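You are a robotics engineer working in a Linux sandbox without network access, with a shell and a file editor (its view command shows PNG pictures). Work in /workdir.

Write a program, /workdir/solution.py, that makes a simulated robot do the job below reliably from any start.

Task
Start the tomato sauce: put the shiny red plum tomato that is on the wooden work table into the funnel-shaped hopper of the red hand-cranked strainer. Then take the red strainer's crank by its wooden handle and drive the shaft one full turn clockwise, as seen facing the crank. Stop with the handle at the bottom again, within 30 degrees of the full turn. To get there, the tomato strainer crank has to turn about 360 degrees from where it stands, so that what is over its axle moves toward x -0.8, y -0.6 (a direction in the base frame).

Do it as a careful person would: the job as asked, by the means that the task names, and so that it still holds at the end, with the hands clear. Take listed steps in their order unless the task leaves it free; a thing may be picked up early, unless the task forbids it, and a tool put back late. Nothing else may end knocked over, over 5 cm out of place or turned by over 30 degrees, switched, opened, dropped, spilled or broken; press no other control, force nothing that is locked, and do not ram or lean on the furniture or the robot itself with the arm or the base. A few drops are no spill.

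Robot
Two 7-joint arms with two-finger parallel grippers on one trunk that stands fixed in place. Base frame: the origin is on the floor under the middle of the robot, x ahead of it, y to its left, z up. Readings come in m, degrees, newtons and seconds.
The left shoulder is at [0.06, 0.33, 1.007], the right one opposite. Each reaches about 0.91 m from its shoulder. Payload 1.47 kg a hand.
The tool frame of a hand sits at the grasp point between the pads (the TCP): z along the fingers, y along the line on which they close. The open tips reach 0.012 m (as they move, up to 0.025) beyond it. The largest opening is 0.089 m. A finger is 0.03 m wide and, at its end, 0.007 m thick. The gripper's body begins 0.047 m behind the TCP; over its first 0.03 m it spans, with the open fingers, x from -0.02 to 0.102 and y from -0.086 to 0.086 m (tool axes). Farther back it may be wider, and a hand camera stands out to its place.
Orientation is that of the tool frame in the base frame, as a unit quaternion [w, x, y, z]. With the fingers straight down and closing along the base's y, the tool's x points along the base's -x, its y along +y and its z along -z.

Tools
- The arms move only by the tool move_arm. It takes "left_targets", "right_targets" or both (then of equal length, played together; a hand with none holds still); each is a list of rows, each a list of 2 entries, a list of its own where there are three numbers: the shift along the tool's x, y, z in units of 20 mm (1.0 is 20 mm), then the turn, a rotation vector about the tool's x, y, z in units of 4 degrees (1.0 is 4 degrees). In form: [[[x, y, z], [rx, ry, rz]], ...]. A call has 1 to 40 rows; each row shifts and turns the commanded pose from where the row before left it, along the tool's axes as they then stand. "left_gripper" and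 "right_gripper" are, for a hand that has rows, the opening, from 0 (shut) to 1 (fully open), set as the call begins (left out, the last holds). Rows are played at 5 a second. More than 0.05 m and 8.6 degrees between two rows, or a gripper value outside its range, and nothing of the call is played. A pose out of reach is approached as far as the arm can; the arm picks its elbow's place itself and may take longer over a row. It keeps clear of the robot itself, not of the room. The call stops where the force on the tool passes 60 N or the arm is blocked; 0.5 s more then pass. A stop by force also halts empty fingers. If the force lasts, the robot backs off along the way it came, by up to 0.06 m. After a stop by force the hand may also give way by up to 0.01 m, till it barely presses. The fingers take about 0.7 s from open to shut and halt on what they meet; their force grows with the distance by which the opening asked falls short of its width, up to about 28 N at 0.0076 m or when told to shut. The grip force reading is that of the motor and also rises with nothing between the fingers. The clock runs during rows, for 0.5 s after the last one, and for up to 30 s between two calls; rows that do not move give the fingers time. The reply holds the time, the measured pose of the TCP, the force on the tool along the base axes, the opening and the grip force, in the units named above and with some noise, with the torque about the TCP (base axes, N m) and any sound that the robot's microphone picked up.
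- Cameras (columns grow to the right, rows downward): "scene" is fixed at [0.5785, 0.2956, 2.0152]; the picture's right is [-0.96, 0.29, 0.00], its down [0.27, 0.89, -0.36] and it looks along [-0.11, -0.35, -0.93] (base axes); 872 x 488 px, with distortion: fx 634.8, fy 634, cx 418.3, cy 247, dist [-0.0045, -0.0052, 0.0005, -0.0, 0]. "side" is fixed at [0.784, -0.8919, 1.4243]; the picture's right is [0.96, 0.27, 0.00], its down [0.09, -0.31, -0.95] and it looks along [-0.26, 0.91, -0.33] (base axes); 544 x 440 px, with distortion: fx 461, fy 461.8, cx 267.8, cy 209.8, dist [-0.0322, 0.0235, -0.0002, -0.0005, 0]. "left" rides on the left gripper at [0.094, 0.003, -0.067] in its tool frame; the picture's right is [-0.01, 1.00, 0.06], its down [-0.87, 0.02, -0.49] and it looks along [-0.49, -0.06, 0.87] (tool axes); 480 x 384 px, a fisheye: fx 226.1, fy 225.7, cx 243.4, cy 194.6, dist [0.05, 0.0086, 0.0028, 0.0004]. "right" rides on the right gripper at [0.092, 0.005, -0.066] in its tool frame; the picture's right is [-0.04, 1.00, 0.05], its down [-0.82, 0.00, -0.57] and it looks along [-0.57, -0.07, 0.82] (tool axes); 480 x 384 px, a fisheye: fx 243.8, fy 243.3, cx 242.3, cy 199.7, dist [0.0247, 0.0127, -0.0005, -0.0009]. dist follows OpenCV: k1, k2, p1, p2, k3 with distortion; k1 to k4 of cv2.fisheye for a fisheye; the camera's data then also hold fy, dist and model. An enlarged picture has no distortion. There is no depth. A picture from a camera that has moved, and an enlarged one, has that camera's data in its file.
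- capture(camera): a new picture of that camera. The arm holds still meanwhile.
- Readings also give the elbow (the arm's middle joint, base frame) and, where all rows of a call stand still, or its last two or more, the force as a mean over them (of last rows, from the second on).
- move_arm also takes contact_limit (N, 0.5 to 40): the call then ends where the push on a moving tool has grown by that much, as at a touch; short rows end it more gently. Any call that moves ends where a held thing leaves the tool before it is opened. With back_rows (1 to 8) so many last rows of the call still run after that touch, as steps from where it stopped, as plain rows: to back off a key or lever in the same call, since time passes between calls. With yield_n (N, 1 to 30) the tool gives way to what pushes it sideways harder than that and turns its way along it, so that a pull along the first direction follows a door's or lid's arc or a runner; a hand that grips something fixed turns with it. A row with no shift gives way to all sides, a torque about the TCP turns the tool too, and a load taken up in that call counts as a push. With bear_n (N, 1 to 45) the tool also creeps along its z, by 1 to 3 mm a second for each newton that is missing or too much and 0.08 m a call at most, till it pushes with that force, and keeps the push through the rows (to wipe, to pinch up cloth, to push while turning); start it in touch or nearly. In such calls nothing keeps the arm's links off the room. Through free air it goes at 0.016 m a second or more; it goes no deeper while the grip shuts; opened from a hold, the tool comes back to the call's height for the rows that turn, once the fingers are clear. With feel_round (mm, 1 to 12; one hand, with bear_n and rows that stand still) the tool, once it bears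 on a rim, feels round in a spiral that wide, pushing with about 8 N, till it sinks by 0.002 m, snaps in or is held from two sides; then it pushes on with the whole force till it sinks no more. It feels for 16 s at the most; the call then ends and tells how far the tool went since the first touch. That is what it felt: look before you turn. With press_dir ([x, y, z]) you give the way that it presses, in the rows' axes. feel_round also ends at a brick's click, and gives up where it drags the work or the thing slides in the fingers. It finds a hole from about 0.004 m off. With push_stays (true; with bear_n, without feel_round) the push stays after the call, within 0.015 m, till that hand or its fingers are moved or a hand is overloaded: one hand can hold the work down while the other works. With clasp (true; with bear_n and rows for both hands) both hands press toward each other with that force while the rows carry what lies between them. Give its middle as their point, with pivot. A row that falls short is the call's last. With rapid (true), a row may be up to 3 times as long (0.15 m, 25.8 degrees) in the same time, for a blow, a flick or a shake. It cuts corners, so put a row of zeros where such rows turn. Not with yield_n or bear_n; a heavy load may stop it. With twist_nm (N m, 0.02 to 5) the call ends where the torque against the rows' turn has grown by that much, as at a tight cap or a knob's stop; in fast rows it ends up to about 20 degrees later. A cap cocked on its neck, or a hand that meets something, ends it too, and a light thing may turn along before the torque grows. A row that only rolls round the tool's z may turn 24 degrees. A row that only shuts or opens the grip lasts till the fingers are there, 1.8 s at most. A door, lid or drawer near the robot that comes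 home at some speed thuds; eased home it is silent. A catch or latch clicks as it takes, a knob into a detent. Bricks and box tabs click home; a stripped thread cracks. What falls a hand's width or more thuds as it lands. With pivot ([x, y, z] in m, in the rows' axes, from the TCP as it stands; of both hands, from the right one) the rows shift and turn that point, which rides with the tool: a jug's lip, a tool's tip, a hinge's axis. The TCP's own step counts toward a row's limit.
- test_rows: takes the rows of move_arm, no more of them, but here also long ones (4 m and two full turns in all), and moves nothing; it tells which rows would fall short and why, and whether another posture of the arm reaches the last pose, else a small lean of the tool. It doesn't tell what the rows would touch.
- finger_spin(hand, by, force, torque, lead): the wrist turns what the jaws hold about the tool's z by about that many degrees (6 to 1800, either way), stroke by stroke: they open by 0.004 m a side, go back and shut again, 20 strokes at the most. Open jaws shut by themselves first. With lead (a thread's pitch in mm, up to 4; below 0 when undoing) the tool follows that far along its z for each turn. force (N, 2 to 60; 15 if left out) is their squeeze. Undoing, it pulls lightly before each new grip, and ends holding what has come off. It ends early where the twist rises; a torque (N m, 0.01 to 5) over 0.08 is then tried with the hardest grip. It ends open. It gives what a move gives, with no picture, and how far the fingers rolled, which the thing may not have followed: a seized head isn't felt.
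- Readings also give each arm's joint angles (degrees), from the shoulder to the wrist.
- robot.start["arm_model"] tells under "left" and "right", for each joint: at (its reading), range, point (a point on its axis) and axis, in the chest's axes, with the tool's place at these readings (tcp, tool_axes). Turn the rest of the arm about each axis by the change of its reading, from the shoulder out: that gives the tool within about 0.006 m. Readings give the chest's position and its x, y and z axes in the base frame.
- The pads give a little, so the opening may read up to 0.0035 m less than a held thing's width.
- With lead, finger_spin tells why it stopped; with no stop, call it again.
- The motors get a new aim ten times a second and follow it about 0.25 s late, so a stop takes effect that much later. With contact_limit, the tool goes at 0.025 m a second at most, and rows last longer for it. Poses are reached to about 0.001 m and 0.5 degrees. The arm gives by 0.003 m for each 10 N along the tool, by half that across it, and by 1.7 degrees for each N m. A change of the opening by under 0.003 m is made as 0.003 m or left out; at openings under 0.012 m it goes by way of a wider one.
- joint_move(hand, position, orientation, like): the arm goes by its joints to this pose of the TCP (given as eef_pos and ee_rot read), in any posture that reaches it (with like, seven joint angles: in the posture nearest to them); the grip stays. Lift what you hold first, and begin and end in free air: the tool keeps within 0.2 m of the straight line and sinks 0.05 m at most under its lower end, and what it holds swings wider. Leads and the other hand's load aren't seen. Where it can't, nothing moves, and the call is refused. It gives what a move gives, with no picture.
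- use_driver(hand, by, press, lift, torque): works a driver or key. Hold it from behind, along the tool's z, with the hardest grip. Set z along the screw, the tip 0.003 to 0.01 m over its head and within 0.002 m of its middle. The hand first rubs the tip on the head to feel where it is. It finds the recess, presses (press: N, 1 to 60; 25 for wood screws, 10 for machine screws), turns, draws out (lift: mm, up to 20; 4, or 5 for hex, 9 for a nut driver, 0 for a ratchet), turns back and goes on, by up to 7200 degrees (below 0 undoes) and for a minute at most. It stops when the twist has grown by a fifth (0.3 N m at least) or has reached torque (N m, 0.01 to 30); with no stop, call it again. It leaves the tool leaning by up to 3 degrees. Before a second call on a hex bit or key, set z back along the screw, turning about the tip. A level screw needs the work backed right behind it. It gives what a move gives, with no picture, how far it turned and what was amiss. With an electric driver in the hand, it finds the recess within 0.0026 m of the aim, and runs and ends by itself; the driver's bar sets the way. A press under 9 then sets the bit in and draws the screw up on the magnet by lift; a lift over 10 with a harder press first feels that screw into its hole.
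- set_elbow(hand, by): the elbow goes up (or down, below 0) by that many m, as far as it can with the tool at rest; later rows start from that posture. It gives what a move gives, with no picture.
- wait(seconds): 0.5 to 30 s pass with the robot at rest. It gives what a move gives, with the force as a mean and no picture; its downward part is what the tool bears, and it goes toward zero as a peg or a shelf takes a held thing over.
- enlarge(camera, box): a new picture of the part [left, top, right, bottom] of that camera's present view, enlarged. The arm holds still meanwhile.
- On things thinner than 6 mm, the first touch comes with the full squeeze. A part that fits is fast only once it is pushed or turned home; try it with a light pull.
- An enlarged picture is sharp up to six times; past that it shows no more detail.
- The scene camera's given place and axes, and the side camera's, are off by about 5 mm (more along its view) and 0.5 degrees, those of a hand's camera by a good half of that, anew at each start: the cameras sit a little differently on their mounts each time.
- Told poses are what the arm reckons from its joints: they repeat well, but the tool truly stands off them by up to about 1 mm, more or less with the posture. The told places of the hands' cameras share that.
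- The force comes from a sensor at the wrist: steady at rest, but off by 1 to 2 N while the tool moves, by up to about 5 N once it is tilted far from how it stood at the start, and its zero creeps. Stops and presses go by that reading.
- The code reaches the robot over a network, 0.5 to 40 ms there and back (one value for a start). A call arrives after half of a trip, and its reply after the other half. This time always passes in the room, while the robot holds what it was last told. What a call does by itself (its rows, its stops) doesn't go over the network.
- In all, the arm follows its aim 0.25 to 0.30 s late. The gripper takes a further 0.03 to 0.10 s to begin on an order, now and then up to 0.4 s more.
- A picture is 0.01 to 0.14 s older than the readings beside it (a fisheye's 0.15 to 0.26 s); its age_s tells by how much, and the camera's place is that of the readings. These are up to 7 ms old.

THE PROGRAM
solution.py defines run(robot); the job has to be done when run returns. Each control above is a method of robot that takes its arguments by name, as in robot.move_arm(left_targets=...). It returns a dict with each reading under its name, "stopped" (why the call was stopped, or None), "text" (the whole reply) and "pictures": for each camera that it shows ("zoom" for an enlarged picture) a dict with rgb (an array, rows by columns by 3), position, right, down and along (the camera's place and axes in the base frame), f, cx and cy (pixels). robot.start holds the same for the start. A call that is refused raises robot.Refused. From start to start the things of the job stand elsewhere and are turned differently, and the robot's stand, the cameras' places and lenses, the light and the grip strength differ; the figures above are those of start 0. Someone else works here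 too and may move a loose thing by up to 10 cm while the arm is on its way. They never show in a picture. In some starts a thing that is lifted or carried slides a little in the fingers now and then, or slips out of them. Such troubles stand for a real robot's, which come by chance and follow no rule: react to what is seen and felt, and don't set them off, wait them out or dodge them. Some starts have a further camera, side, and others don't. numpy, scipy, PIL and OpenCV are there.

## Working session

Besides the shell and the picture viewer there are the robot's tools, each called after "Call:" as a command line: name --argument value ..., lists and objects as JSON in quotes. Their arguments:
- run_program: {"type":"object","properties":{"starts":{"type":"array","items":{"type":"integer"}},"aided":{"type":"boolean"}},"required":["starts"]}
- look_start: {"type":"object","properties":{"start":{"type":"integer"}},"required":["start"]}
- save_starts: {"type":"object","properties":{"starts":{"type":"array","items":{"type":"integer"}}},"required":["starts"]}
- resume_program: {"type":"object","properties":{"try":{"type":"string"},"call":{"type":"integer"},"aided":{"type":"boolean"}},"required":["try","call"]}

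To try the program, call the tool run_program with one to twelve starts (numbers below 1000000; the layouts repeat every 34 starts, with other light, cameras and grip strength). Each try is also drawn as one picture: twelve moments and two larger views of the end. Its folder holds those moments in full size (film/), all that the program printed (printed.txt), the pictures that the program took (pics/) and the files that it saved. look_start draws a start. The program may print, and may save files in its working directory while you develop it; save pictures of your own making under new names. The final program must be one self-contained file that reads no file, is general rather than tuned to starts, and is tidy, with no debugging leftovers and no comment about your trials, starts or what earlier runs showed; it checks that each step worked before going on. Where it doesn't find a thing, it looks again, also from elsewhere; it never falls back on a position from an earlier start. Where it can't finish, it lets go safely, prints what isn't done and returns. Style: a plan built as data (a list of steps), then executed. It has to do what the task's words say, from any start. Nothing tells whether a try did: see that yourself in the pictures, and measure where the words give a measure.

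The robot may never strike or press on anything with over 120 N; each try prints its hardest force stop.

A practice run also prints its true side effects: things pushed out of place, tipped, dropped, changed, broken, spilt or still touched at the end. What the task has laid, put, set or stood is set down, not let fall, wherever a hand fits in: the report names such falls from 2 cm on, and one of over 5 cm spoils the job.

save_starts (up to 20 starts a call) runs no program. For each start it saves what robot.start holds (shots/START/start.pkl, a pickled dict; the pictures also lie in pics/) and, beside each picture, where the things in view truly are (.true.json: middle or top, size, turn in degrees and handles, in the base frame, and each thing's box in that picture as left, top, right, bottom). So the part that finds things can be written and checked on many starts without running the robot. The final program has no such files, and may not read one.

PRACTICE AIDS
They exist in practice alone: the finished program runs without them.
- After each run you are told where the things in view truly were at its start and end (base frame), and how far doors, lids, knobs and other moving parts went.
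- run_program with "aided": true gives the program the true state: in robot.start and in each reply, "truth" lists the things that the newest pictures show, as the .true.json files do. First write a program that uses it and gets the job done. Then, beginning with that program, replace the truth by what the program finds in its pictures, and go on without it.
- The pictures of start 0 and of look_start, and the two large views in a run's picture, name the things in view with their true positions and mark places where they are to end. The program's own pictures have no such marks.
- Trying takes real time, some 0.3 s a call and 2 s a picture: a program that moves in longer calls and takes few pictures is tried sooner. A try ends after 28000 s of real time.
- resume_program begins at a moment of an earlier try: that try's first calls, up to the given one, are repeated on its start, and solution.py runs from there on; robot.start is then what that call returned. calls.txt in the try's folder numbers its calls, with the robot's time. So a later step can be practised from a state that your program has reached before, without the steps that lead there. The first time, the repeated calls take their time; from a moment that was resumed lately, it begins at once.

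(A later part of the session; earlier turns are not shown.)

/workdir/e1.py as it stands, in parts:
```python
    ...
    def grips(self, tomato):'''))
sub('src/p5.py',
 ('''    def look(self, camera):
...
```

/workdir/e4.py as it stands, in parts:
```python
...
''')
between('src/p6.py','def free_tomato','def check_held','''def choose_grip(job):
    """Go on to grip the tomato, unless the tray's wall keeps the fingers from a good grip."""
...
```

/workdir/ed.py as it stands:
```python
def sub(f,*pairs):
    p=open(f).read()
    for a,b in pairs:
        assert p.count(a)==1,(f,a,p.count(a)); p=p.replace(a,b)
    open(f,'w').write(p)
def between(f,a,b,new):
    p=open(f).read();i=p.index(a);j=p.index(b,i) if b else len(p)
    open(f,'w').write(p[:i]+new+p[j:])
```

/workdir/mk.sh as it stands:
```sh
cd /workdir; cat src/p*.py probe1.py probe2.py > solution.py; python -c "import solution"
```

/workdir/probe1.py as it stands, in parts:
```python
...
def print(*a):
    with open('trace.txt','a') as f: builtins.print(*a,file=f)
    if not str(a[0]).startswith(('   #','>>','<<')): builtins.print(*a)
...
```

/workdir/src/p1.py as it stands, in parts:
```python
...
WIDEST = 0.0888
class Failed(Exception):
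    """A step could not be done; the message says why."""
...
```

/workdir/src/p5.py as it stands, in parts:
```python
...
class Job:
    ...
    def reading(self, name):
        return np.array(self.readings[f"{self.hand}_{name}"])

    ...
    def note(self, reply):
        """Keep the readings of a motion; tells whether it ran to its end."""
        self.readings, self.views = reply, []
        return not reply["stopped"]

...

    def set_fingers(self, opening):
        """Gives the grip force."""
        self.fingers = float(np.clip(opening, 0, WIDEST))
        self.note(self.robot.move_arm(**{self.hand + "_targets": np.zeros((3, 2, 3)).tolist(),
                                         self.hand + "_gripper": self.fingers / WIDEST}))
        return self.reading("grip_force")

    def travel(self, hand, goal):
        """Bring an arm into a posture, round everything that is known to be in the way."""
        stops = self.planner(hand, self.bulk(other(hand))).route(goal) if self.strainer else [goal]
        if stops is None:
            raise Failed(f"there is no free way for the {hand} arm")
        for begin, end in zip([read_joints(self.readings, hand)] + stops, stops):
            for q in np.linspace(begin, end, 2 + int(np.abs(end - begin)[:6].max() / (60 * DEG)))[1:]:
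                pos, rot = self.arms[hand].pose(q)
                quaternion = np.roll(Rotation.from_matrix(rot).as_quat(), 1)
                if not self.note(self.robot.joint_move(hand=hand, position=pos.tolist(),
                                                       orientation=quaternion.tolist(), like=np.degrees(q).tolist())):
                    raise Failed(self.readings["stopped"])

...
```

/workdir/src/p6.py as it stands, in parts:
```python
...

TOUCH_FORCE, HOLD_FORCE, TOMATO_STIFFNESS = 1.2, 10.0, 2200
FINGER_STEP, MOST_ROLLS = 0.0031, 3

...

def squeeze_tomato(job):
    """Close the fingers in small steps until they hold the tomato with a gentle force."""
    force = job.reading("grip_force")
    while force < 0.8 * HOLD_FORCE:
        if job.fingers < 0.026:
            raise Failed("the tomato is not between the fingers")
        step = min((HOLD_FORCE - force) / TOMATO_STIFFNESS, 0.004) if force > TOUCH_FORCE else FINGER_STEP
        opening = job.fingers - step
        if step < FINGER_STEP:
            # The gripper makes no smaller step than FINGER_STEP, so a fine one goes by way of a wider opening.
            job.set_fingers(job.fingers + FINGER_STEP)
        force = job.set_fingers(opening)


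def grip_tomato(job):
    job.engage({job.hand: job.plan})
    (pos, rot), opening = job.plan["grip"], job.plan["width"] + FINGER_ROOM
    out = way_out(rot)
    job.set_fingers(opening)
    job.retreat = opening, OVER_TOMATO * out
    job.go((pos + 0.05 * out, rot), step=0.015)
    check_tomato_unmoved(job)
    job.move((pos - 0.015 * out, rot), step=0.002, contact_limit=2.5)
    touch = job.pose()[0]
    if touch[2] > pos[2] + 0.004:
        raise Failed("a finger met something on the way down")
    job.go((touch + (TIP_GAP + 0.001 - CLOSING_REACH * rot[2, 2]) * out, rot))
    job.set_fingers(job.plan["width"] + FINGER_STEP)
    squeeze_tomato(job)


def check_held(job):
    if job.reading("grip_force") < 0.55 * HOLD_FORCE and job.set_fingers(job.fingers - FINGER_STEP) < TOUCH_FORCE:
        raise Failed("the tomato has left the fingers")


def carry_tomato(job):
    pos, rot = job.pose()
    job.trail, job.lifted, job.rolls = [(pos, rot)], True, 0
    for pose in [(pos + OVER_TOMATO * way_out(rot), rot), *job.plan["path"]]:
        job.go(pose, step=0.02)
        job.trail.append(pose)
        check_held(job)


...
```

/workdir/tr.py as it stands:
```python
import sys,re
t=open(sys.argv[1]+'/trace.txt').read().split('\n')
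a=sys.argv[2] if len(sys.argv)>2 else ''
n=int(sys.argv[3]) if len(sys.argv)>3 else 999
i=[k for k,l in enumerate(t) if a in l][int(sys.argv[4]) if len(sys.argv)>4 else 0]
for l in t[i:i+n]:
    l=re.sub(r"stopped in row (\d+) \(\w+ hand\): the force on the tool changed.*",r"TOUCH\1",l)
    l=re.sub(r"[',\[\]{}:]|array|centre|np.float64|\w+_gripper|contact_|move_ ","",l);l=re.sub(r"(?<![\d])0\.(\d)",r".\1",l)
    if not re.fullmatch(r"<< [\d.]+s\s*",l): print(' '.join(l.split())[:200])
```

Call:
run_program --starts '[0,7,2,11,26,28]' --aided true

```text
start 0: the program ran to its end; ended at 153 s after 85 calls; force stops 0; side effects: none; picture: runs/013_start0/film.png
truly, at the start (base frame, m): plum tomato middle [0.828, -0.204, 0.881], turned -136.0 degrees; tomato strainer hopper top [0.513, 0.084, 1.066], turned 40.0 degrees; tomato strainer crank middle [0.448, 0.163, 0.948], turned to 0.0 degrees (shut 0.0, open 360.0)
truly, at the end (base frame, m): plum tomato middle [0.522, 0.072, 1.084], turned -62.0 degrees; tomato strainer hopper top [0.513, 0.084, 1.066], turned 40.0 degrees; tomato strainer crank middle [0.45, 0.164, 0.948], turned to 361.8 degrees (shut 0.0, open 360.0)
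truly, parts that move: tomato strainer crank turns from 0 (shut) to 360 (open) degrees: 0 at the start, 0 to 361.8 on the way, 361.8 at the end; nutcracker lever turns from 0 (shut) to 85 (open) degrees: -0 at the start, -0 to -0 on the way, -0 at the end
The tomato is in the hopper and the crank has made one full turn.

start 7: the program ran to its end; ended at 173 s after 98 calls; force stops 0; side effects: none; picture: runs/013_start7/film.png
truly, at the start (base frame, m): plum tomato middle [0.76, 0.487, 0.892], turned -47.0 degrees; tomato strainer hopper top [0.459, 0.186, 1.078], turned 128.0 degrees; tomato strainer crank middle [0.379, 0.123, 0.959], turned to 0.0 degrees (shut 0.0, open 360.0); nutcracker lever middle [0.31, 0.451, 1.041], turned to -0.0 degrees (shut 0.0, open 85.0)
truly, at the end (base frame, m): plum tomato middle [0.454, 0.181, 1.095], turned -52.0 degrees; tomato strainer hopper top [0.459, 0.186, 1.078], turned 128.0 degrees; tomato strainer crank middle [0.376, 0.126, 0.96], turned to 363.1 degrees (shut 0.0, open 360.0); nutcracker lever middle [0.31, 0.451, 1.041], turned to -0.0 degrees (shut 0.0, open 85.0)
truly, parts that move: tomato strainer crank turns from 0 (shut) to 360 (open) degrees: 0 at the start, -0.2 to 363.1 on the way, 363.1 at the end; nutcracker lever turns from 0 (shut) to 85 (open) degrees: -0 at the start, -0 to -0 on the way, -0 at the end
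The tomato is in the hopper and the crank has made one full turn.

start 2: the program ran to its end; ended at 191 s after 115 calls; force stops 0; side effects: none; picture: runs/013_start2/film.png
truly, at the start (base frame, m): plum tomato middle [0.742, -0.082, 0.878], turned -126.0 degrees; tomato strainer hopper top [0.466, 0.164, 1.064], turned 49.0 degrees; tomato strainer crank middle [0.389, 0.231, 0.946], turned to 0.0 degrees (shut 0.0, open 360.0)
truly, at the end (base frame, m): plum tomato middle [0.476, 0.173, 1.085], turned -41.0 degrees; tomato strainer hopper top [0.466, 0.164, 1.064], turned 49.0 degrees; tomato strainer crank middle [0.392, 0.234, 0.946], turned to 362.7 degrees (shut 0.0, open 360.0)
truly, parts that move: tomato strainer crank turns from 0 (shut) to 360 (open) degrees: 0 at the start, 0 to 362.7 on the way, 362.7 at the end; nutcracker lever turns from 0 (shut) to 85 (open) degrees: -0 at the start, -0 to -0 on the way, -0 at the end
Could not carry the tomato to the hopper: the tomato has left the fingers
The tomato is in the hopper and the crank has made one full turn.

start 11: the program ran to its end; ended at 160 s after 89 calls; force stops 0; side effects: none; picture: runs/013_start11/film.png
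truly, at the start (base frame, m): plum tomato middle [0.902, -0.183, 0.889], turned -127.0 degrees; tomato strainer hopper top [0.52, 0.167, 1.074], turned 50.0 degrees; tomato strainer crank middle [0.442, 0.232, 0.956], turned to 0.0 degrees (shut 0.0, open 360.0)
truly, at the end (base frame, m): plum tomato middle [0.52, 0.165, 1.094], turned -64.0 degrees; tomato strainer hopper top [0.52, 0.167, 1.074], turned 50.0 degrees; tomato strainer crank middle [0.446, 0.237, 0.956], turned to 364.2 degrees (shut 0.0, open 360.0)
truly, parts that move: tomato strainer crank turns from 0 (shut) to 360 (open) degrees: 0 at the start, 0 to 364.3 on the way, 364.2 at the end; nutcracker lever turns from 0 (shut) to 85 (open) degrees: -0 at the start, -0 to -0 on the way, -0 at the end
The tomato is in the hopper and the crank has made one full turn.

start 26: the program ran to its end; ended at 175 s after 98 calls; force stops 0; side effects: none; picture: runs/013_start26/film.png
truly, at the start (base frame, m): plum tomato middle [0.763, -0.099, 0.881], turned -133.0 degrees; tomato strainer hopper top [0.475, 0.159, 1.068], turned 46.0 degrees; tomato strainer crank middle [0.402, 0.231, 0.949], turned to 0.0 degrees (shut 0.0, open 360.0)
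truly, at the end (base frame, m): plum tomato middle [0.482, 0.165, 1.085], turned -43.0 degrees; tomato strainer hopper top [0.475, 0.159, 1.068], turned 46.0 degrees; tomato strainer crank middle [0.404, 0.233, 0.949], turned to 362.3 degrees (shut 0.0, open 360.0)
truly, parts that move: tomato strainer crank turns from 0 (shut) to 360 (open) degrees: 0 at the start, 0 to 362.3 on the way, 362.3 at the end; nutcracker lever turns from 0 (shut) to 85 (open) degrees: -0 at the start, -0 to -0 on the way, -0 at the end
The tomato is in the hopper and the crank has made one full turn.

start 28: the program ran to its end; ended at 148 s after 82 calls; force stops 0; side effects: none; picture: runs/013_start28/film.png
truly, at the start (base frame, m): plum tomato middle [0.739, -0.06, 0.875], turned -137.0 degrees; tomato strainer hopper top [0.486, 0.179, 1.06], turned 49.0 degrees; tomato strainer crank middle [0.409, 0.246, 0.942], turned to 0.0 degrees (shut 0.0, open 360.0)
truly, at the end (base frame, m): plum tomato middle [0.492, 0.185, 1.079], turned -62.0 degrees; tomato strainer hopper top [0.486, 0.179, 1.06], turned 49.0 degrees; tomato strainer crank middle [0.412, 0.249, 0.942], turned to 362.6 degrees (shut 0.0, open 360.0); sauce bowl middle [0.568, 0.076, 0.898], turned 79.0 degrees; nutcracker lever middle [0.718, 0.375, 1.023], turned to -0.0 degrees (shut 0.0, open 85.0)
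truly, parts that move: tomato strainer crank turns from 0 (shut) to 360 (open) degrees: 0 at the start, 0 to 362.6 on the way, 362.6 at the end; nutcracker lever turns from 0 (shut) to 85 (open) degrees: -0 at the start, -0 to -0 on the way, -0 at the end
The tomato is in the hopper and the crank has made one full turn.
```

```bash
cd /workdir && python tr.py runs/013_start2 choose_grip 22 | cut -c1-150; echo; python tr.py runs/013_start2 choose_grip 90 1 | cut -c1-150
```

```text
>> choose_grip
<< 3.4s cost 1.53 tilt 12 off 0 width .0376 local -.0009 -.0035 .0146
>> grip_tomato
# 9 joint r 20.4 .7312 -.0901 .9838 F .0 -.3 .7 o .0887 .0 q 37 46 -34 55 27 72 33
# 10 r 21.9 .731 -.0899 .9836 F -.5 -.2 .1 o .0541 .1 q 37 46 -34 55 27 72 33 .0536
# 11 r 23.1 .7334 -.0875 .9448 F -.2 .4 .6 o .0541 .0 q 38 47 -33 61 28 66 32
# 13 capture right .742 -.082 .878 yaw -126.0 tilt 17 .389 .231 .946 now .0 .717 -.11 .871 yaw -126.0 tilt 0
# 14 r 30.9 .7375 -.0856 .8871 F -.3 .3 .9 o .0541 .2 q 38 50 -31 64 29 59 30 limit 2.5 TOUCH31
# 15 r 31.7 .7374 -.0859 .8923 F -.1 .2 -.4 o .0541 .1 q 38 49 -32 65 29 59 31
# 16 r 33.0 .7374 -.086 .8923 F -.2 .1 .0 o .0408 .0 q 38 49 -32 65 29 59 31 .0407
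# 17 r 34.6 .7374 -.086 .8928 F -.1 .4 .5 o .0357 19.4 q 38 49 -32 65 29 59 31 .0376 stopped in row 3 (right hand) the held thing left the tool; the c
>> carry_tomato
# 18 r 36.2 .7314 -.0895 .9823 F -.2 .2 .0 o .0381 .0 q 36 45 -32 57 25 70 33
# 19 r 37.4 .7313 -.088 .9824 F -.2 .1 .2 o .0347 .1 q 36 45 -32 56 25 70 34 .0345
Could not carry the tomato to the hopper the tomato has left the fingers
# 20 r 38.5 .7313 -.088 .9825 F -.3 .1 .2 o .0347 .1 q 36 45 -32 56 25 70 34 .0345
# 21 r 39.3 .7313 -.088 .9824 F -.4 .0 .3 o .0347 .1 q 36 45 -32 56 25 70 34
>> find_tomato
# 23 capture scene .738 -.087 .876 yaw -122.0 tilt 35 .389 .231 .946 now .0 .717 -.11 .871 yaw -126.0 tilt 0
# 25 capture right .738 -.087 .876 yaw -122.0 tilt 35 .389 .231 .946 now .0 .717 -.11 .871 yaw -126.0 tilt 0
# 27 capture left .738 -.087 .876 yaw -122.0 tilt 35 .389 .231 .946 now .0 .717 -.11 .871 yaw -126.0 tilt 0

>> choose_grip
<< 1.9s cost 1.48 tilt 12 off 0 width .0380 local -.0008 .0009 .0136
>> grip_tomato
# 37 joint r 57.4 .7264 -.0874 .9788 F -.3 .2 .3 o .0884 .1 q 36 44 -30 58 24 70 30
# 38 r 59.0 .7263 -.0875 .9791 F -.4 .0 .6 o .0544 .2 q 36 44 -30 59 25 69 30 .054
# 39 r 60.3 .729 -.0866 .9391 F -.1 .4 .0 o .0544 .0 q 36 45 -29 63 25 64 29
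# 41 capture right .738 -.087 .876 yaw -122.0 tilt 35 .389 .231 .946 now .0 .717 -.11 .871 yaw -126.0 tilt 0
# 42 r 68.0 .7317 -.0842 .8867 F .0 .2 1.5 o .0544 .2 q 36 48 -28 66 26 58 28 limit 2.5 TOUCH30
# 43 r 68.8 .7312 -.0847 .8918 F .1 .2 .0 o .0544 .0 q 36 47 -28 67 26 58 28
# 44 r 70.2 .7312 -.0846 .8918 F .0 .2 .1 o .0415 .1 q 36 47 -28 67 26 58 28 .0411
# 45 r 71.3 .7312 -.0846 .8918 F -.2 .3 .3 o .0388 .3 q 36 47 -28 67 26 58 28 .038
# 46 r 72.7 .7312 -.0847 .892 F .0 .3 .6 o .0371 5.3 q 36 47 -28 67 26 58 28 .0349
# 47 r 73.9 .7312 -.0847 .892 F .1 .3 .6 o .0371 5.4 q 36 47 -28 67 26 58 28 .038
# 48 r 75.2 .7312 -.0847 .8921 F .0 .3 .4 o .0367 8.6 q 36 47 -28 67 26 58 28 .0328
>> carry_tomato
# 49 r 76.8 .7252 -.0876 .9817 F -.2 .4 -.5 o .0367 9.0 q 35 43 -28 59 23 69 30
# 50 r 80.2 .6339 -.0863 1.2046 F -.3 .2 -.7 o .0367 9.1 q 35 28 -25 45 16 92 16
# 51 r 83.9 .4645 .1666 1.2159 F .2 .2 -.4 o .0367 8.9 q 61 20 -15 57 6 78 -2
>> set_tomato_down
# 53 capture right .473 .175 1.203 yaw -43.0 tilt 29 .389 .231 .946 now .0
# 54 r 87.5 .466 .1661 1.1392 F .4 -.1 -.4 o .0367 9.0 q 62 14 -14 79 5 62 -3
# 55 r 92.7 .4665 .165 1.0985 F .7 -.2 .8 o .0367 9.0 q 62 14 -13 86 4 56 -2 limit 3 TOUCH23
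# 56 r 94.1 .4663 .1654 1.0991 F 2.6 -.8 3.1 o .0435 .0 q 62 14 -13 85 4 56 -2 .0437
# 57 r 96.3 .4651 .1657 1.2132 F .5 .2 .6 o .0439 .1 q 59 20 -12 57 5 78 -2
<< .6s .412 .2108 1.0294 5.5604 .0057 1.0001
>> check_hopper
# 58 r 97.8 .465 .1657 1.2132 F .3 .3 .4 o .0887 .0 q 59 20 -12 57 5 78 -2 .0888
# 60 capture right .476 .173 1.085 yaw -41.0 tilt 30 .389 .231 .946 now .0
>> find_handle
# 62 capture scene .476 .173 1.085 yaw -41.0 tilt 30 .389 .231 .946 now .0
# 64 capture right .476 .173 1.085 yaw -41.0 tilt 30 .389 .231 .946 now .0
# 66 capture left .476 .173 1.085 yaw -41.0 tilt 30 .389 .231 .946 now .0
# 68 capture side .476 .173 1.085 yaw -41.0 tilt 30 .389 .231 .946 now .0
<< .9s .412 .2108 1.0294 5.5604 -0. 1.0001
>> reach_handle
# 69 joint r 107.3 .3527 -.0071 1.3621 F -.1 .0 .4 o .0887 .0 q 56 2 -6 48 -3 110 -65
# 70 joint r 109.4 .2094 -.0025 1.3211 F .2 .2 .7 o .0887 .1 q 61 1 4 51 0 127 -134
# 71 joint l 111.6 .3262 .3216 1.1959 F -.2 -.7 .0 o .0887 .1 q 16 -15 -16 92 5 125 -78
# 72 joint l 113.5 .2976 .423 1.0841 F -.2 -.4 -.1 o .0887 .0 q -14 -5 -21 109 15 123 -19
# 73 joint l 116.9 .4007 .3409 .9655 F .0 -.4 .2 o .0887 .0 q -25 9 -3 119 37 103 111
<< 1.5s cost 2.73
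>> enclose_handle
# 74 l 118.2 .4007 .3408 .9654 F -.2 -.3 .1 o .0547 .1 q -25 9 -3 119 37 103 111 .055
# 76 capture left .476 .173 1.085 yaw -41.0 tilt 30 .389 .231 .946 now .0
# 77 l 121.5 .3831 .2858 .9343 F -.5 -.5 .1 o .0547 .0 q -22 5 -1 129 41 95 110
# 78 l 123.9 .372 .2485 .9145 F -.4 -.1 .3 o .0547 .1 q -19 3 1 135 45 89 110 limit 5
<< .7s .4133 .2103 1.0286 5.5591 .0044 .9999
>> turn_crank
# 79 l 124.7 .3705 .2489 .9135 F -.3 -.2 .3 o .0547 .1 q -19 3 1 136 45 89 110
# 80 l 126.3 .371 .2488 .9147 F -.7 -.1 4.1 o .0245 27.9 q -19 3 1 136 45 89 110 .0
# 81 l 129.4 .4352 .3217 .9712 F -4.5 -2.8 2.4 o .0245 28.0 q -18 -28 11 146 26 51 116
# 82 l 131.2 .4351 .3217 .9712 F -.3 -.1 .1 o .0415 .1 q -18 -28 11 146 26 51 116 .042
# 83 l 133.8 .4375 .3239 .9695 F -.2 -.2 .1 o .0415 .1 q -23 12 -2 113 41 102 114
# 84 l 135.2 .4366 .3224 .9711 F -3.3 -1.7 3.2 o .0245 28.2 q -23 12 -2 113 41 102 114 .0
# 85 l 138.3 .437 .323 1.0871 F 3.0 1.7 -2.6 o .0245 28.1 q -18 -32 9 131 21 68 122
# 86 l 140.1 .4369 .3229 1.0874 F -.4 -.1 -.4 o .0415 .1 q -18 -32 9 131 21 68 122 .042
# 87 l 142.5 .4357 .3224 1.0865 F -.4 -.4 .0 o .0422 .1 q -21 6 -5 103 43 116 125
# 88 l 144.1 .4358 .3224 1.0858 F 2.0 1.5 .0 o .0245 27.6 q -21 6 -5 103 43 116 125 .0
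# 89 l 147.2 .3685 .2464 1.1445 F .5 2.6 -4.8 o .0245 27.8 q -17 -45 13 128 24 81 131
# 90 l 148.6 .3693 .2457 1.1444 F -.2 -.5 -.4 o .0415 .0 q -17 -45 13 128 24 82 131 .042
# 91 l 151.0 .3687 .2465 1.1444 F -.5 -.4 .1 o .0415 .0 q -16 -12 -4 116 48 115 134
# 92 l 152.6 .3685 .2464 1.1444 F -1.0 -.5 2.8 o .0245 27.5 q -16 -12 -4 116 48 115 134 .0
# 93 l 155.8 .3032 .1725 1.0854 F -4.6 1.4 2.6 o .0245 27.7 q -13 -62 22 143 33 81 138
# 94 l 157.6 .3031 .1725 1.0853 F -.3 -.2 -.2 o .0415 .1 q -13 -62 23 143 33 81 138 .042
# 95 l 159.9 .3055 .1719 1.0834 F -.5 -.4 .0 o .0415 .0 q -12 -28 0 139 52 104 135
# 96 l 161.5 .3034 .1704 1.0839 F -5.3 -4.0 4.0 o .0245 28.1 q -12 -28 0 139 52 104 135 .0
# 97 l 164.7 .3068 .1742 .9667 F -3.1 -6.4 -.2 o .0245 28.1 q -9 -65 32 162 43 65 134
# 98 l 166.5 .3069 .1742 .9666 F -.4 -.4 -.3 o .0415 .1 q -9 -65 32 162 43 65 134 .042
# 99 l 169.0 .3073 .1778 .9678 F -.2 -.3 -.3 o .0415 .0 q -15 -18 4 150 52 91 119
# 100 l 170.6 .3071 .1777 .9676 F .1 .0 -.2 o .0245 28.5 q -15 -18 4 150 52 91 119 .0
# 101 l 173.8 .3729 .2518 .917 F -7.6 5.1 8.6 o .0245 28.1 q -15 -41 23 162 40 46 118
# 102 l 175.5 .3728 .2519 .9171 F -.6 -.3 -.1 o .0415 .0 q -15 -41 23 162 40 47 118 .042
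>> leave_handle
# 103 l 176.9 .3728 .2519 .9171 F -.7 -.6 -.4 o .0547 .0 q -15 -41 23 162 40 47 118 .055
# 104 l 179.1 .3472 .2764 1.0171 F -.3 -.2 -.1 o .0547 .1 q -19 -53 14 152 29 69 121
# 106 capture scene .476 .173 1.085 yaw -41.0 tilt 30 .392 .234 .946 now 362.7
# 108 capture right .476 .173 1.085 yaw -41.0 tilt 30 .392 .234 .946 now 362.7
# 110 capture left .476 .173 1.085 yaw -41.0 tilt 30 .392 .234 .946 now 362.7
# 112 capture side .476 .173 1.085 yaw -41.0 tilt 30 .392 .234 .946 now 362.7
<< .4s .4133 .2103 1.0286 5.5591 6.3355 .9999
>> clear_hands
# 113 joint l 187.4 .2514 .5015 1.0911 F -.1 -.2 .0 o .0547 .0 q -17 -44 -16 131 -8 92 -13
# 114 joint l 189.4 .3171 .3541 1.2197 F -.3 -.7 .0 o .0547 .1 q 17 -34 -12 103 -6 110 -76
# 115 joint l 191.4 .25 .1984 1.3215 F -.2 -.4 -.1 o .0547 .1 q 54 -23 -9 75 -5 128 -138
The tomato is in the hopper and the crank has made one full turn.
```

View /workdir/runs/013_start2/film.png

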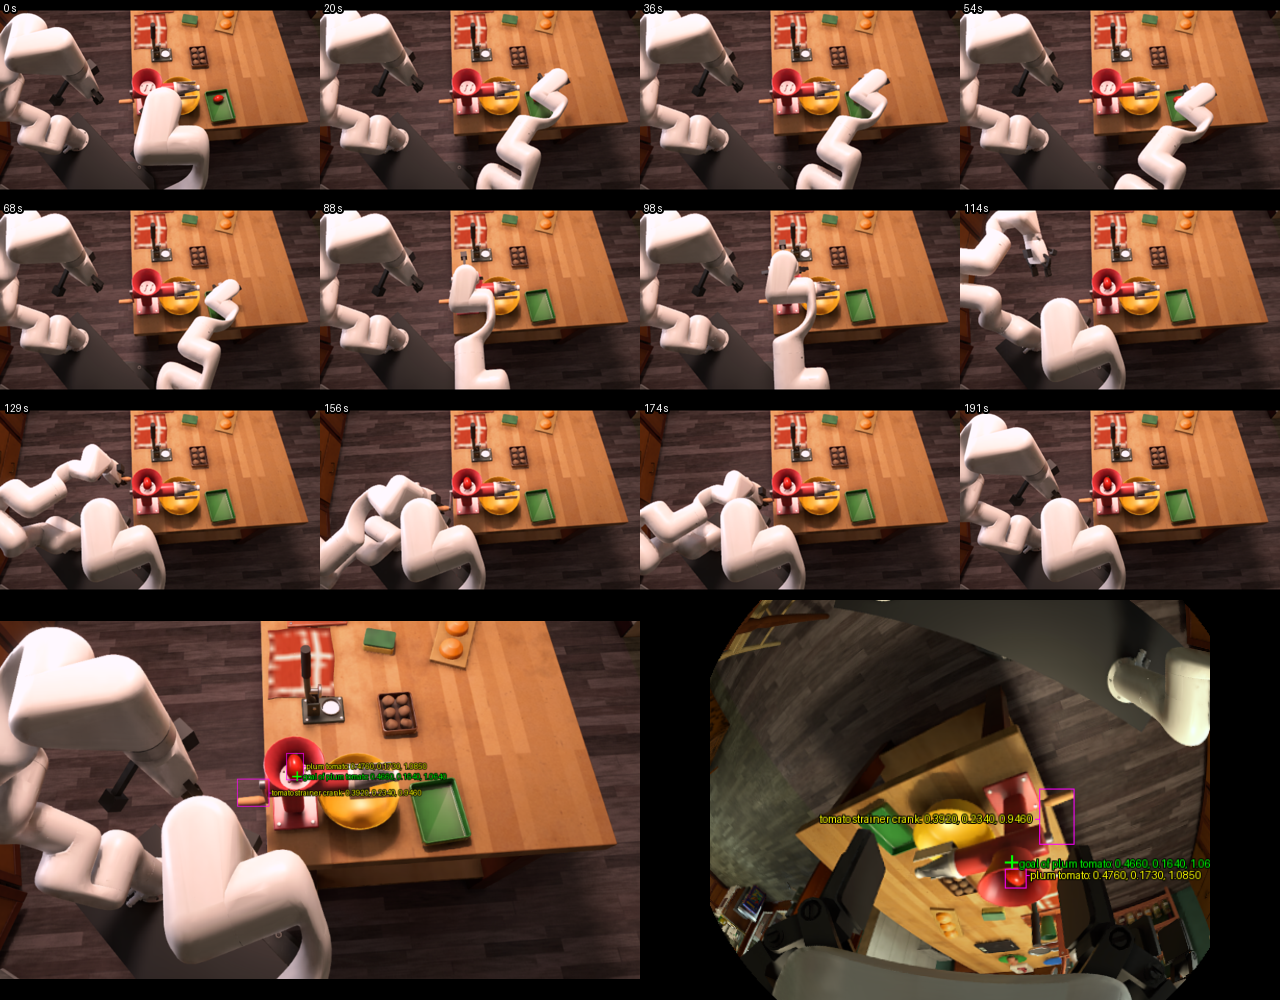

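```bash
cd /workdir && cat > solution.py <<'E'
import numpy as np
def run(robot):
    Z=np.zeros((3,2,3)).tolist()
    def show(r,tag): print(tag,r['t'],r['right_opening'],r['right_grip_force'],r['right_ft_force'],r['stopped'])
    def g(o,n=3):
        r=robot.move_arm(right_targets=Z[:1]*n,right_gripper=o/0.0888);show(r,o);return r
    def w(n=2):
        for _ in range(n): show(robot.wait(seconds=0.5),'   w')
    show(robot.start,'s')
    r=g(0.0376);print(r['text'][:1200]);w(3)
    for o in (0.0385,0.038,0.0376,0.0372,0.0368,0.0364,0.036,0.0355):
        g(0.046);g(o+0.0031);g(o);w(2)
E
```

```text
(no output)
```

Call:
resume_program --try "013_start2" --call 16 --aided true

```text
start 2: the program ran to its end; ended at 86 s after 44 calls; force stops 0; side effects: plum tomato is still touched; picture: runs/014_start2/film.png
truly, at the start (base frame, m): plum tomato middle [0.742, -0.082, 0.878], turned -126.0 degrees; tomato strainer hopper top [0.466, 0.164, 1.064], turned 49.0 degrees; tomato strainer crank middle [0.389, 0.231, 0.946], turned to 0.0 degrees (shut 0.0, open 360.0)
truly, at the end (base frame, m): plum tomato middle [0.739, -0.085, 0.876], turned -122.0 degrees; tomato strainer hopper top [0.466, 0.164, 1.064], turned 49.0 degrees; tomato strainer crank middle [0.389, 0.231, 0.946], turned to 0.0 degrees (shut 0.0, open 360.0); tomato dish middle [0.717, -0.11, 0.871], turned -126.0 degrees; sauce bowl middle [0.583, 0.064, 0.903], turned 57.0 degrees; walnut middle [0.858, 0.124, 0.875], turned -130.0 degrees; walnut middle [0.826, 0.151, 0.875], turned -130.0 degrees; walnut middle [0.884, 0.154, 0.875], turned -130.0 degrees; nut dish middle [0.868, 0.168, 0.869], turned -130.0 degrees; walnut middle [0.852, 0.181, 0.875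], turned -130.0 degrees; walnut middle [0.91, 0.185, 0.875], turned -130.0 degrees; walnut middle [0.878, 0.212, 0.875], turned -130.0 degrees
truly, parts that move: tomato strainer crank turns from 0 (shut) to 360 (open) degrees: 0 at the start, 0 to 0 on the way, 0 at the end; nutcracker lever turns from 0 (shut) to 85 (open) degrees: -0 at the start, -0 to -0 on the way, -0 at the end
8924]
right_ee_rot: [-0.063, 0.97, -0.215, 0.089]
right_ft_force: [-0.1, 0.4, 0.5]
right_mean force: [-0.14, 0.29, 0.19]
right_torque: [-0.02, -0.02, -0.02]
right_opening: 0.0357
right_grip_force: 18.7
right_joint angles: [38.6, 49.9, -32.1, 65.5, 29.1, 59.2, 31.3]
right_elbow: [0.2749, -0.1939, 1.1617]
right joints allow a turn about the tool's z of: [150.0, -230.0]
chest position: [0.0001, 0.0002, 1.007]
chest axes: [[1.0, 0.0, 0.0], [0.0, 1.0, 0.0], [0.0, 0.0, 1.0]]
stopped in row 3 (right hand): the held thing left the tool; the commanded pose is now the measured one
   w 35.6 0.0381 0.1 [-0.1, 0.3, 0.0] None
   w 36.6 0.0381 0.4 [-0.1, 0.5, -0.1] None
   w 37.7 0.0381 0.9 [0.0, 0.6, -0.1] None
0.046 39.1 0.0459 0.0 [-0.1, 0.4, -0.1] None
0.0416 40.2 0.0411 0.0 [-0.2, 0.5, 0.2] None
0.0385 41.4 0.0384 0.1 [0.1, 0.4, 0.3] None
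   w 42.4 0.0384 0.2 [-0.2, 0.4, 0.4] None
   w 43.5 0.0384 0.8 [-0.1, 0.4, 0.2] None
0.046 44.8 0.0462 0.0 [-0.2, 0.5, 0.3] None
0.0411 46.2 0.0411 0.1 [-0.1, 0.3, 0.2] None
0.038 47.4 0.0384 0.3 [-0.1, 0.4, 0.3] None
   w 48.4 0.0384 0.1 [-0.2, 0.2, 0.1] None
   w 49.4 0.0384 0.1 [-0.1, 0.3, 0.2] None
0.046 50.8 0.0462 0.0 [-0.2, 0.3, 0.2] None
0.0407 52.2 0.0405 0.1 [-0.1, 0.4, 0.3] None
0.0376 53.4 0.0381 1.1 [-0.2, 0.3, 0.3] None
   w 54.4 0.0381 1.2 [-0.1, 0.4, 0.5] None
   w 55.4 0.0381 1.0 [-0.1, 0.6, 0.4] None
0.046 56.8 0.0456 0.1 [-0.1, 0.3, 0.4] None
0.040299999999999996 58.2 0.0408 0.0 [-0.1, 0.3, 0.3] None
0.0372 59.4 0.0377 2.2 [0.0, 0.4, 0.3] None
   w 60.4 0.0377 1.9 [0.0, 0.6, 0.5] None
   w 61.4 0.0377 2.3 [-0.2, 0.4, 0.5] None
0.046 62.8 0.0462 0.0 [-0.1, 0.2, 0.1] None
0.0399 64.2 0.0394 0.0 [-0.1, 0.2, 0.3] None
0.0368 65.3 0.0377 2.4 [-0.1, 0.6, 0.5] None
   w 66.3 0.0377 2.8 [-0.1, 0.4, 0.4] None
   w 67.4 0.0377 2.7 [-0.1, 0.4, 0.5] None
0.046 68.8 0.0462 0.1 [0.0, 0.3, 0.0] None
0.0395 70.1 0.0391 0.1 [0.0, 0.2, 0.3] None
0.0364 71.3 0.0377 2.1 [-0.2, 0.4, 0.5] None
   w 72.3 0.0377 2.5 [-0.2, 0.4, 0.6] None
   w 73.4 0.0377 2.7 [0.0, 0.3, 0.3] None
0.046 74.7 0.0462 0.0 [-0.1, 0.2, 0.2] None
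0.039099999999999996 76.1 0.0391 0.0 [0.0, 0.2, 0.1] None
0.036 77.3 0.0377 3.0 [-0.3, 0.3, 0.5] None
   w 78.3 0.0377 3.1 [-0.2, 0.4, 0.6] None
   w 79.3 0.0377 2.7 [-0.1, 0.3, 0.6] None
0.046 80.7 0.0462 0.0 [-0.1, 0.2, 0.3] None
0.038599999999999995 82.1 0.0384 0.2 [0.0, 0.3, 0.2] None
0.0355 83.5 0.0371 3.9 [-0.2, 0.5, 0.8] None
   w 84.5 0.0371 3.7 [-0.2, 0.6, 0.7] None
   w 85.5 0.0371 3.9 [0.2, 0.3, 0.7] None
```

```bash
cd /workdir && cat > solution.py <<'E'
import numpy as np
def run(robot):
    Z=np.zeros((3,2,3)).tolist();out=[]
    def show(r,tag): out.append('%s:%s/%s%s'%(tag,r['right_opening'],r['right_grip_force'],'!' if r['stopped'] else ''))
    def g(o,n=3):
        r=robot.move_arm(right_targets=Z[:1]*n,right_gripper=o/0.0888);show(r,round(o,4));return r
    def w(n=2):
        for _ in range(n): show(robot.wait(seconds=0.5),'w')
    def p(): print(' '.join(out));out.clear()
    g(0.0355,1);w(1)
    for o in (0.0345,0.0335,0.0325,0.0315): g(o)
    p()
    for o in (0.0378,0.0376,0.0374,0.037,0.036,0.034,0.033):
        g(0.054);g(o,1);w(1);p()
    g(0.054);g(0.036);g(0.034);g(0.032);p()
E
```

```text
(no output)
```

Call:
resume_program --try "013_start2" --call 16 --aided true

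```text
start 2: the program ran to its end; ended at 70 s after 31 calls; force stops 0; side effects: plum tomato is still touched; picture: runs/015_start2/film.png
truly, at the start (base frame, m): plum tomato middle [0.742, -0.082, 0.878], turned -126.0 degrees; tomato strainer hopper top [0.466, 0.164, 1.064], turned 49.0 degrees; tomato strainer crank middle [0.389, 0.231, 0.946], turned to 0.0 degrees (shut 0.0, open 360.0)
truly, at the end (base frame, m): plum tomato middle [0.739, -0.085, 0.876], turned -122.0 degrees; tomato strainer hopper top [0.466, 0.164, 1.064], turned 49.0 degrees; tomato strainer crank middle [0.389, 0.231, 0.946], turned to 0.0 degrees (shut 0.0, open 360.0); tomato dish middle [0.717, -0.11, 0.871], turned -126.0 degrees; sauce bowl middle [0.583, 0.064, 0.903], turned 57.0 degrees; walnut middle [0.858, 0.124, 0.875], turned -130.0 degrees; walnut middle [0.826, 0.151, 0.875], turned -130.0 degrees; walnut middle [0.884, 0.154, 0.875], turned -130.0 degrees; nut dish middle [0.868, 0.168, 0.869], turned -130.0 degrees; walnut middle [0.852, 0.181, 0.875], turned -130.0 degrees; walnut middle [0.91, 0.185, 0.875], turned -130.0 degrees; walnut middle [0.878, 0.212, 0.875], turned -130.0 degrees
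truly, parts that move: tomato strainer crank turns from 0 (shut) to 360 (open) degrees: 0 at the start, 0 to 0 on the way, 0 at the end
0.0355:0.0377/6.1 w:0.0381/6.0 0.0345:0.0377/7.6 0.0335:0.0371/10.2 0.0325:0.0367/12.7 0.0315:0.0367/13.6
0.054:0.0541/0.0 0.0378:0.0388/1.8 w:0.0388/2.4
0.054:0.0537/0.0 0.0376:0.0388/2.9 w:0.0388/2.6
0.054:0.0544/0.0 0.0374:0.0388/3.0 w:0.0388/2.6
0.054:0.0544/0.2 0.037:0.0384/4.8 w:0.0384/4.0
0.054:0.0541/0.1 0.036:0.0381/4.6 w:0.0381/5.2
0.054:0.0537/0.0 0.034:0.0377/8.9 w:0.0377/8.0
0.054:0.0541/0.0 0.033:0.0371/10.4 w:0.0371/9.9
0.054:0.0537/0.1 0.036:0.0381/5.9 0.034:0.0371/8.5 0.032:0.0367/14.3
```

```bash
cd /workdir && cat > e5.py <<'E'
from ed import *
between('src/p6.py','def squeeze_tomato','def grip_tomato','''def squeeze_tomato(job, steps):
    """Close the fingers further, in so many steps at most, until they hold the tomato with a gentle force."""
    for _ in range(steps):
        missing = HOLD_FORCE - job.reading("grip_force")
        if missing > 0.2 * HOLD_FORCE:
            job.set_fingers(job.fingers - missing / TOMATO_STIFFNESS)
    if job.reading("grip_force") < TOUCH_FORCE or job.reading("opening") < 0.025:
        raise Failed("the tomato is not between the fingers")


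''')
between('src/p6.py','def check_held','def carry_tomato','')
sub('src/p6.py',
('''    job.set_fingers(job.plan["width"] + FINGER_STEP)
    squeeze_tomato(job)
''','''    job.set_fingers(job.plan["width"] + 0.004)
    if job.reading("grip_force") < TOUCH_FORCE:
        job.set_fingers(job.plan["width"] - 0.003)
    squeeze_tomato(job, 4)
'''),
("        job.trail.append(pose)\n        check_held(job)\n","        job.trail.append(pose)\n        squeeze_tomato(job, 1)\n"),
("    check_held(job)\n","    squeeze_tomato(job, 1)\n"),
("1.2, 10.0, 2200","1.2, 10.0, 2400"),("FINGER_STEP, MOST_ROLLS = 0.0031, 3","MOST_ROLLS = 3"))
between('src/p5.py','    def set_fingers','    def travel','''    def set_fingers(self, opening):
        self.fingers = float(np.clip(opening, 0, WIDEST))
        if not self.note(self.robot.move_arm(**{self.hand + "_targets": np.zeros((3, 2, 3)).tolist(),
                                                self.hand + "_gripper": self.fingers / WIDEST})):
            self.note(self.robot.wait(seconds=0.5))

''')
E
python e5.py; sh mk.sh
```

```text
(no output)
```

Call:
run_program --starts '[205,207,208,209,210,212,214,216,217,218,219,220]' --aided true

```text
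start 205: the program ran to its end; ended at 155 s after 85 calls; force stops 0; side effects: none; picture: runs/016_start205/film.png
truly, at the start (base frame, m): plum tomato middle [0.847, -0.235, 0.884], turned -141.0 degrees; tomato strainer hopper top [0.48, 0.134, 1.07], turned 46.0 degrees; tomato strainer crank middle [0.407, 0.206, 0.952], turned to 0.0 degrees (shut 0.0, open 360.0)
truly, at the end (base frame, m): plum tomato middle [0.479, 0.129, 1.088], turned -40.0 degrees; tomato strainer hopper top [0.48, 0.134, 1.07], turned 46.0 degrees; tomato strainer crank middle [0.41, 0.209, 0.952], turned to 362.8 degrees (shut 0.0, open 360.0)
truly, parts that move: tomato strainer crank turns from 0 (shut) to 360 (open) degrees: 0 at the start, 0 to 362.8 on the way, 362.8 at the end; nutcracker lever turns from 0 (shut) to 85 (open) degrees: -0 at the start, -0 to -0 on the way, -0 at the end
The tomato is in the hopper and the crank has made one full turn.

start 207: the program ran to its end; ended at 156 s after 84 calls; force stops 0; side effects: none; picture: runs/016_start207/film.png
truly, at the start (base frame, m): plum tomato middle [0.802, -0.24, 0.882], turned -145.0 degrees; tomato strainer hopper top [0.47, 0.122, 1.067], turned 44.0 degrees; tomato strainer crank middle [0.4, 0.196, 0.949], turned to 0.0 degrees (shut 0.0, open 360.0)
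truly, at the end (base frame, m): plum tomato middle [0.471, 0.123, 1.088], turned -51.0 degrees; tomato strainer hopper top [0.47, 0.122, 1.067], turned 44.0 degrees; tomato strainer crank middle [0.401, 0.198, 0.949], turned to 361.8 degrees (shut 0.0, open 360.0)
truly, parts that move: tomato strainer crank turns from 0 (shut) to 360 (open) degrees: 0 at the start, -0.3 to 361.8 on the way, 361.8 at the end; nutcracker lever turns from 0 (shut) to 85 (open) degrees: -0 at the start, -0 to -0 on the way, -0 at the end
The tomato is in the hopper and the crank has made one full turn.

start 208: the program ran to its end; ended at 155 s after 85 calls; force stops 0; side effects: none; picture: runs/016_start208/film.png
truly, at the start (base frame, m): plum tomato middle [0.73, -0.158, 0.877], turned -132.0 degrees; tomato strainer hopper top [0.471, 0.114, 1.064], turned 46.0 degrees; tomato strainer crank middle [0.398, 0.186, 0.945], turned to 0.0 degrees (shut 0.0, open 360.0)
truly, at the end (base frame, m): plum tomato middle [0.472, 0.116, 1.082], turned -41.0 degrees; tomato strainer hopper top [0.471, 0.114, 1.064], turned 46.0 degrees; tomato strainer crank middle [0.402, 0.19, 0.945], turned to 363.8 degrees (shut 0.0, open 360.0)
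truly, parts that move: tomato strainer crank turns from 0 (shut) to 360 (open) degrees: 0 at the start, 0 to 363.8 on the way, 363.8 at the end; nutcracker lever turns from 0 (shut) to 85 (open) degrees: -0 at the start, -0 to -0 on the way, -0 at the end
The tomato is in the hopper and the crank has made one full turn.

start 209: the program ran to its end; ended at 135 s after 79 calls; force stops 0; side effects: none; picture: runs/016_start209/film.png
truly, at the start (base frame, m): plum tomato middle [0.729, -0.556, 0.878], turned -145.0 degrees; tomato strainer hopper top [0.373, -0.103, 1.064], turned 38.0 degrees; tomato strainer crank middle [0.309, -0.023, 0.946], turned to 0.0 degrees (shut 0.0, open 360.0)
truly, at the end (base frame, m): plum tomato middle [0.375, -0.104, 1.083], turned -129.0 degrees; tomato strainer hopper top [0.373, -0.103, 1.064], turned 38.0 degrees; tomato strainer crank middle [0.312, -0.021, 0.946], turned to 362.2 degrees (shut 0.0, open 360.0); nutcracker lever middle [0.637, 0.046, 1.027], turned to -0.0 degrees (shut 0.0, open 85.0); sauce bowl middle [0.468, -0.313, 0.9], turned 61.0 degrees
truly, parts that move: tomato strainer crank turns from 0 (shut) to 360 (open) degrees: 0 at the start, 0 to 362.2 on the way, 362.2 at the end; nutcracker lever turns from 0 (shut) to 85 (open) degrees: -0 at the start, -0 to -0 on the way, -0 at the end
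The tomato is in the hopper and the crank has made one full turn.

start 210: the program ran to its end; ended at 180 s after 97 calls; force stops 0; side effects: none; picture: runs/016_start210/film.png
truly, at the start (base frame, m): plum tomato middle [0.826, -0.284, 0.894], turned -133.0 degrees; tomato strainer hopper top [0.473, 0.094, 1.079], turned 41.0 degrees; tomato strainer crank middle [0.406, 0.172, 0.96], turned to 0.0 degrees (shut 0.0, open 360.0)
truly, at the end (base frame, m): plum tomato middle [0.477, 0.097, 1.097], turned -50.0 degrees; tomato strainer hopper top [0.473, 0.094, 1.079], turned 41.0 degrees; tomato strainer crank middle [0.41, 0.176, 0.96], turned to 363.6 degrees (shut 0.0, open 360.0)
truly, parts that move: tomato strainer crank turns from 0 (shut) to 360 (open) degrees: 0 at the start, 0 to 363.6 on the way, 363.6 at the end; nutcracker lever turns from 0 (shut) to 85 (open) degrees: -0 at the start, -0 to -0 on the way, -0 at the end
The tomato is in the hopper and the crank has made one full turn.

start 212: the program ran to its end; ended at 174 s after 98 calls; force stops 0; side effects: none; picture: runs/016_start212/film.png
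truly, at the start (base frame, m): plum tomato middle [0.766, -0.199, 0.881], turned -140.0 degrees; tomato strainer hopper top [0.519, 0.058, 1.066], turned 43.0 degrees; tomato strainer crank middle [0.449, 0.133, 0.948], turned to 0.0 degrees (shut 0.0, open 360.0)
truly, at the end (base frame, m): plum tomato middle [0.524, 0.062, 1.084], turned -55.0 degrees; tomato strainer hopper top [0.519, 0.058, 1.066], turned 43.0 degrees; tomato strainer crank middle [0.451, 0.134, 0.948], turned to 361.2 degrees (shut 0.0, open 360.0)
truly, parts that move: tomato strainer crank turns from 0 (shut) to 360 (open) degrees: 0 at the start, 0 to 361.2 on the way, 361.2 at the end; nutcracker lever turns from 0 (shut) to 85 (open) degrees: -0 at the start, -0 to -0 on the way, -0 at the end
The tomato is in the hopper and the crank has made one full turn.

start 214: the program ran to its end; ended at 150 s after 84 calls; force stops 0; side effects: none; picture: runs/016_start214/film.png
truly, at the start (base frame, m): plum tomato middle [0.88, -0.165, 0.876], turned -130.0 degrees; tomato strainer hopper top [0.523, 0.154, 1.061], turned 50.0 degrees; tomato strainer crank middle [0.445, 0.22, 0.942], turned to 0.0 degrees (shut 0.0, open 360.0)
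truly, at the end (base frame, m): plum tomato middle [0.524, 0.152, 1.081], turned -48.0 degrees; tomato strainer hopper top [0.523, 0.154, 1.061], turned 50.0 degrees; tomato strainer crank middle [0.448, 0.224, 0.943], turned to 363.6 degrees (shut 0.0, open 360.0)
truly, parts that move: tomato strainer crank turns from 0 (shut) to 360 (open) degrees: 0 at the start, 0 to 363.6 on the way, 363.6 at the end; nutcracker lever turns from 0 (shut) to 85 (open) degrees: -0 at the start, -0 to -0 on the way, -0 at the end
The tomato is in the hopper and the crank has made one full turn.

start 216: the program ran to its end; ended at 203 s after 127 calls; force stops 0; side effects: none; picture: runs/016_start216/film.png
truly, at the start (base frame, m): plum tomato middle [0.407, -0.791, 0.882], turned -173.0 degrees; tomato strainer hopper top [0.436, -0.273, 1.067], turned -1.0 degrees; tomato strainer crank middle [0.438, -0.171, 0.949], turned to 0.0 degrees (shut 0.0, open 360.0)
truly, at the end (base frame, m): plum tomato middle [0.438, -0.277, 1.087], turned -174.0 degrees; tomato strainer hopper top [0.436, -0.273, 1.067], turned -1.0 degrees; tomato strainer crank middle [0.442, -0.171, 0.949], turned to 362.9 degrees (shut 0.0, open 360.0)
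truly, parts that move: tomato strainer crank turns from 0 (shut) to 360 (open) degrees: 0 at the start, 0 to 362.9 on the way, 362.9 at the end; nutcracker lever turns from 0 (shut) to 85 (open) degrees: -0 at the start, -0 to -0 on the way, -0 at the end
Could not grip the tomato: a finger met something on the way down
Could not grip the tomato: a finger met something on the way down
The tomato is in the hopper and the crank has made one full turn.

start 217: the program ran to its end; ended at 198 s after 127 calls; force stops 0; side effects: none; picture: runs/016_start217/film.png
truly, at the start (base frame, m): plum tomato middle [0.509, -0.748, 0.878], turned -175.0 degrees; tomato strainer hopper top [0.464, -0.241, 1.062], turned 7.0 degrees; tomato strainer crank middle [0.452, -0.139, 0.944], turned to 0.0 degrees (shut 0.0, open 360.0)
truly, at the end (base frame, m): plum tomato middle [0.465, -0.247, 1.081], turned -168.0 degrees; tomato strainer hopper top [0.464, -0.241, 1.062], turned 7.0 degrees; tomato strainer crank middle [0.454, -0.139, 0.944], turned to 361.9 degrees (shut 0.0, open 360.0)
truly, parts that move: tomato strainer crank turns from 0 (shut) to 360 (open) degrees: 0 at the start, -0.2 to 361.9 on the way, 361.9 at the end; nutcracker lever turns from 0 (shut) to 85 (open) degrees: -0 at the start, -0 to -0 on the way, -0 at the end
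Could not grip the tomato: a finger met something on the way down
Could not grip the tomato: a finger met something on the way down
The tomato is in the hopper and the crank has made one full turn.

start 218: the program ran to its end; ended at 143 s after 81 calls; force stops 0; side effects: none; picture: runs/016_start218/film.png
truly, at the start (base frame, m): plum tomato middle [0.374, -0.89, 0.874], turned 180.0 degrees; tomato strainer hopper top [0.428, -0.272, 1.06], turned -2.0 degrees; tomato strainer crank middle [0.432, -0.17, 0.942], turned to 0.0 degrees (shut 0.0, open 360.0)
truly, at the end (base frame, m): plum tomato middle [0.43, -0.28, 1.079], turned -173.0 degrees; tomato strainer hopper top [0.428, -0.272, 1.06], turned -2.0 degrees; tomato strainer crank middle [0.433, -0.17, 0.942], turned to 360.9 degrees (shut 0.0, open 360.0)
truly, parts that move: tomato strainer crank turns from 0 (shut) to 360 (open) degrees: 0 at the start, 0 to 360.9 on the way, 360.9 at the end; nutcracker lever turns from 0 (shut) to 85 (open) degrees: -0 at the start, -0 to -0 on the way, -0 at the end
The tomato is in the hopper and the crank has made one full turn.

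start 219: the program ran to its end; ended at 151 s after 84 calls; force stops 0; side effects: none; picture: runs/016_start219/film.png
truly, at the start (base frame, m): plum tomato middle [0.831, -0.14, 0.883], turned -134.0 degrees; tomato strainer hopper top [0.473, 0.181, 1.069], turned 51.0 degrees; tomato strainer crank middle [0.394, 0.246, 0.951], turned to 0.0 degrees (shut 0.0, open 360.0)
truly, at the end (base frame, m): plum tomato middle [0.481, 0.171, 1.086], turned -56.0 degrees; tomato strainer hopper top [0.473, 0.181, 1.069], turned 51.0 degrees; tomato strainer crank middle [0.396, 0.249, 0.951], turned to 362.5 degrees (shut 0.0, open 360.0)
truly, parts that move: tomato strainer crank turns from 0 (shut) to 360 (open) degrees: 0 at the start, 0 to 362.5 on the way, 362.5 at the end; nutcracker lever turns from 0 (shut) to 85 (open) degrees: -0 at the start, -0 to -0 on the way, -0 at the end
The tomato is in the hopper and the crank has made one full turn.

start 220: the program ran to its end; ended at 174 s after 105 calls; force stops 0; side effects: none; picture: runs/016_start220/film.png
truly, at the start (base frame, m): plum tomato middle [0.521, -0.663, 0.892], turned -175.0 degrees; tomato strainer hopper top [0.466, -0.217, 1.077], turned 1.0 degrees; tomato strainer crank middle [0.464, -0.114, 0.959], turned to 0.0 degrees (shut 0.0, open 360.0)
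truly, at the end (base frame, m): plum tomato middle [0.464, -0.222, 1.096], turned -173.0 degrees; tomato strainer hopper top [0.466, -0.217, 1.077], turned 1.0 degrees; tomato strainer crank middle [0.469, -0.114, 0.959], turned to 363.6 degrees (shut 0.0, open 360.0)
truly, parts that move: tomato strainer crank turns from 0 (shut) to 360 (open) degrees: 0 at the start, -0.1 to 363.6 on the way, 363.6 at the end; nutcracker lever turns from 0 (shut) to 85 (open) degrees: -0 at the start, -0 to -0 on the way, -0 at the end
Could not see the tomato lie in the hopper: the hand's camera doesn't show it there
Could not find the tomato: the tomato is not in the pictures
The tomato is in the hopper and the crank has made one full turn.
```

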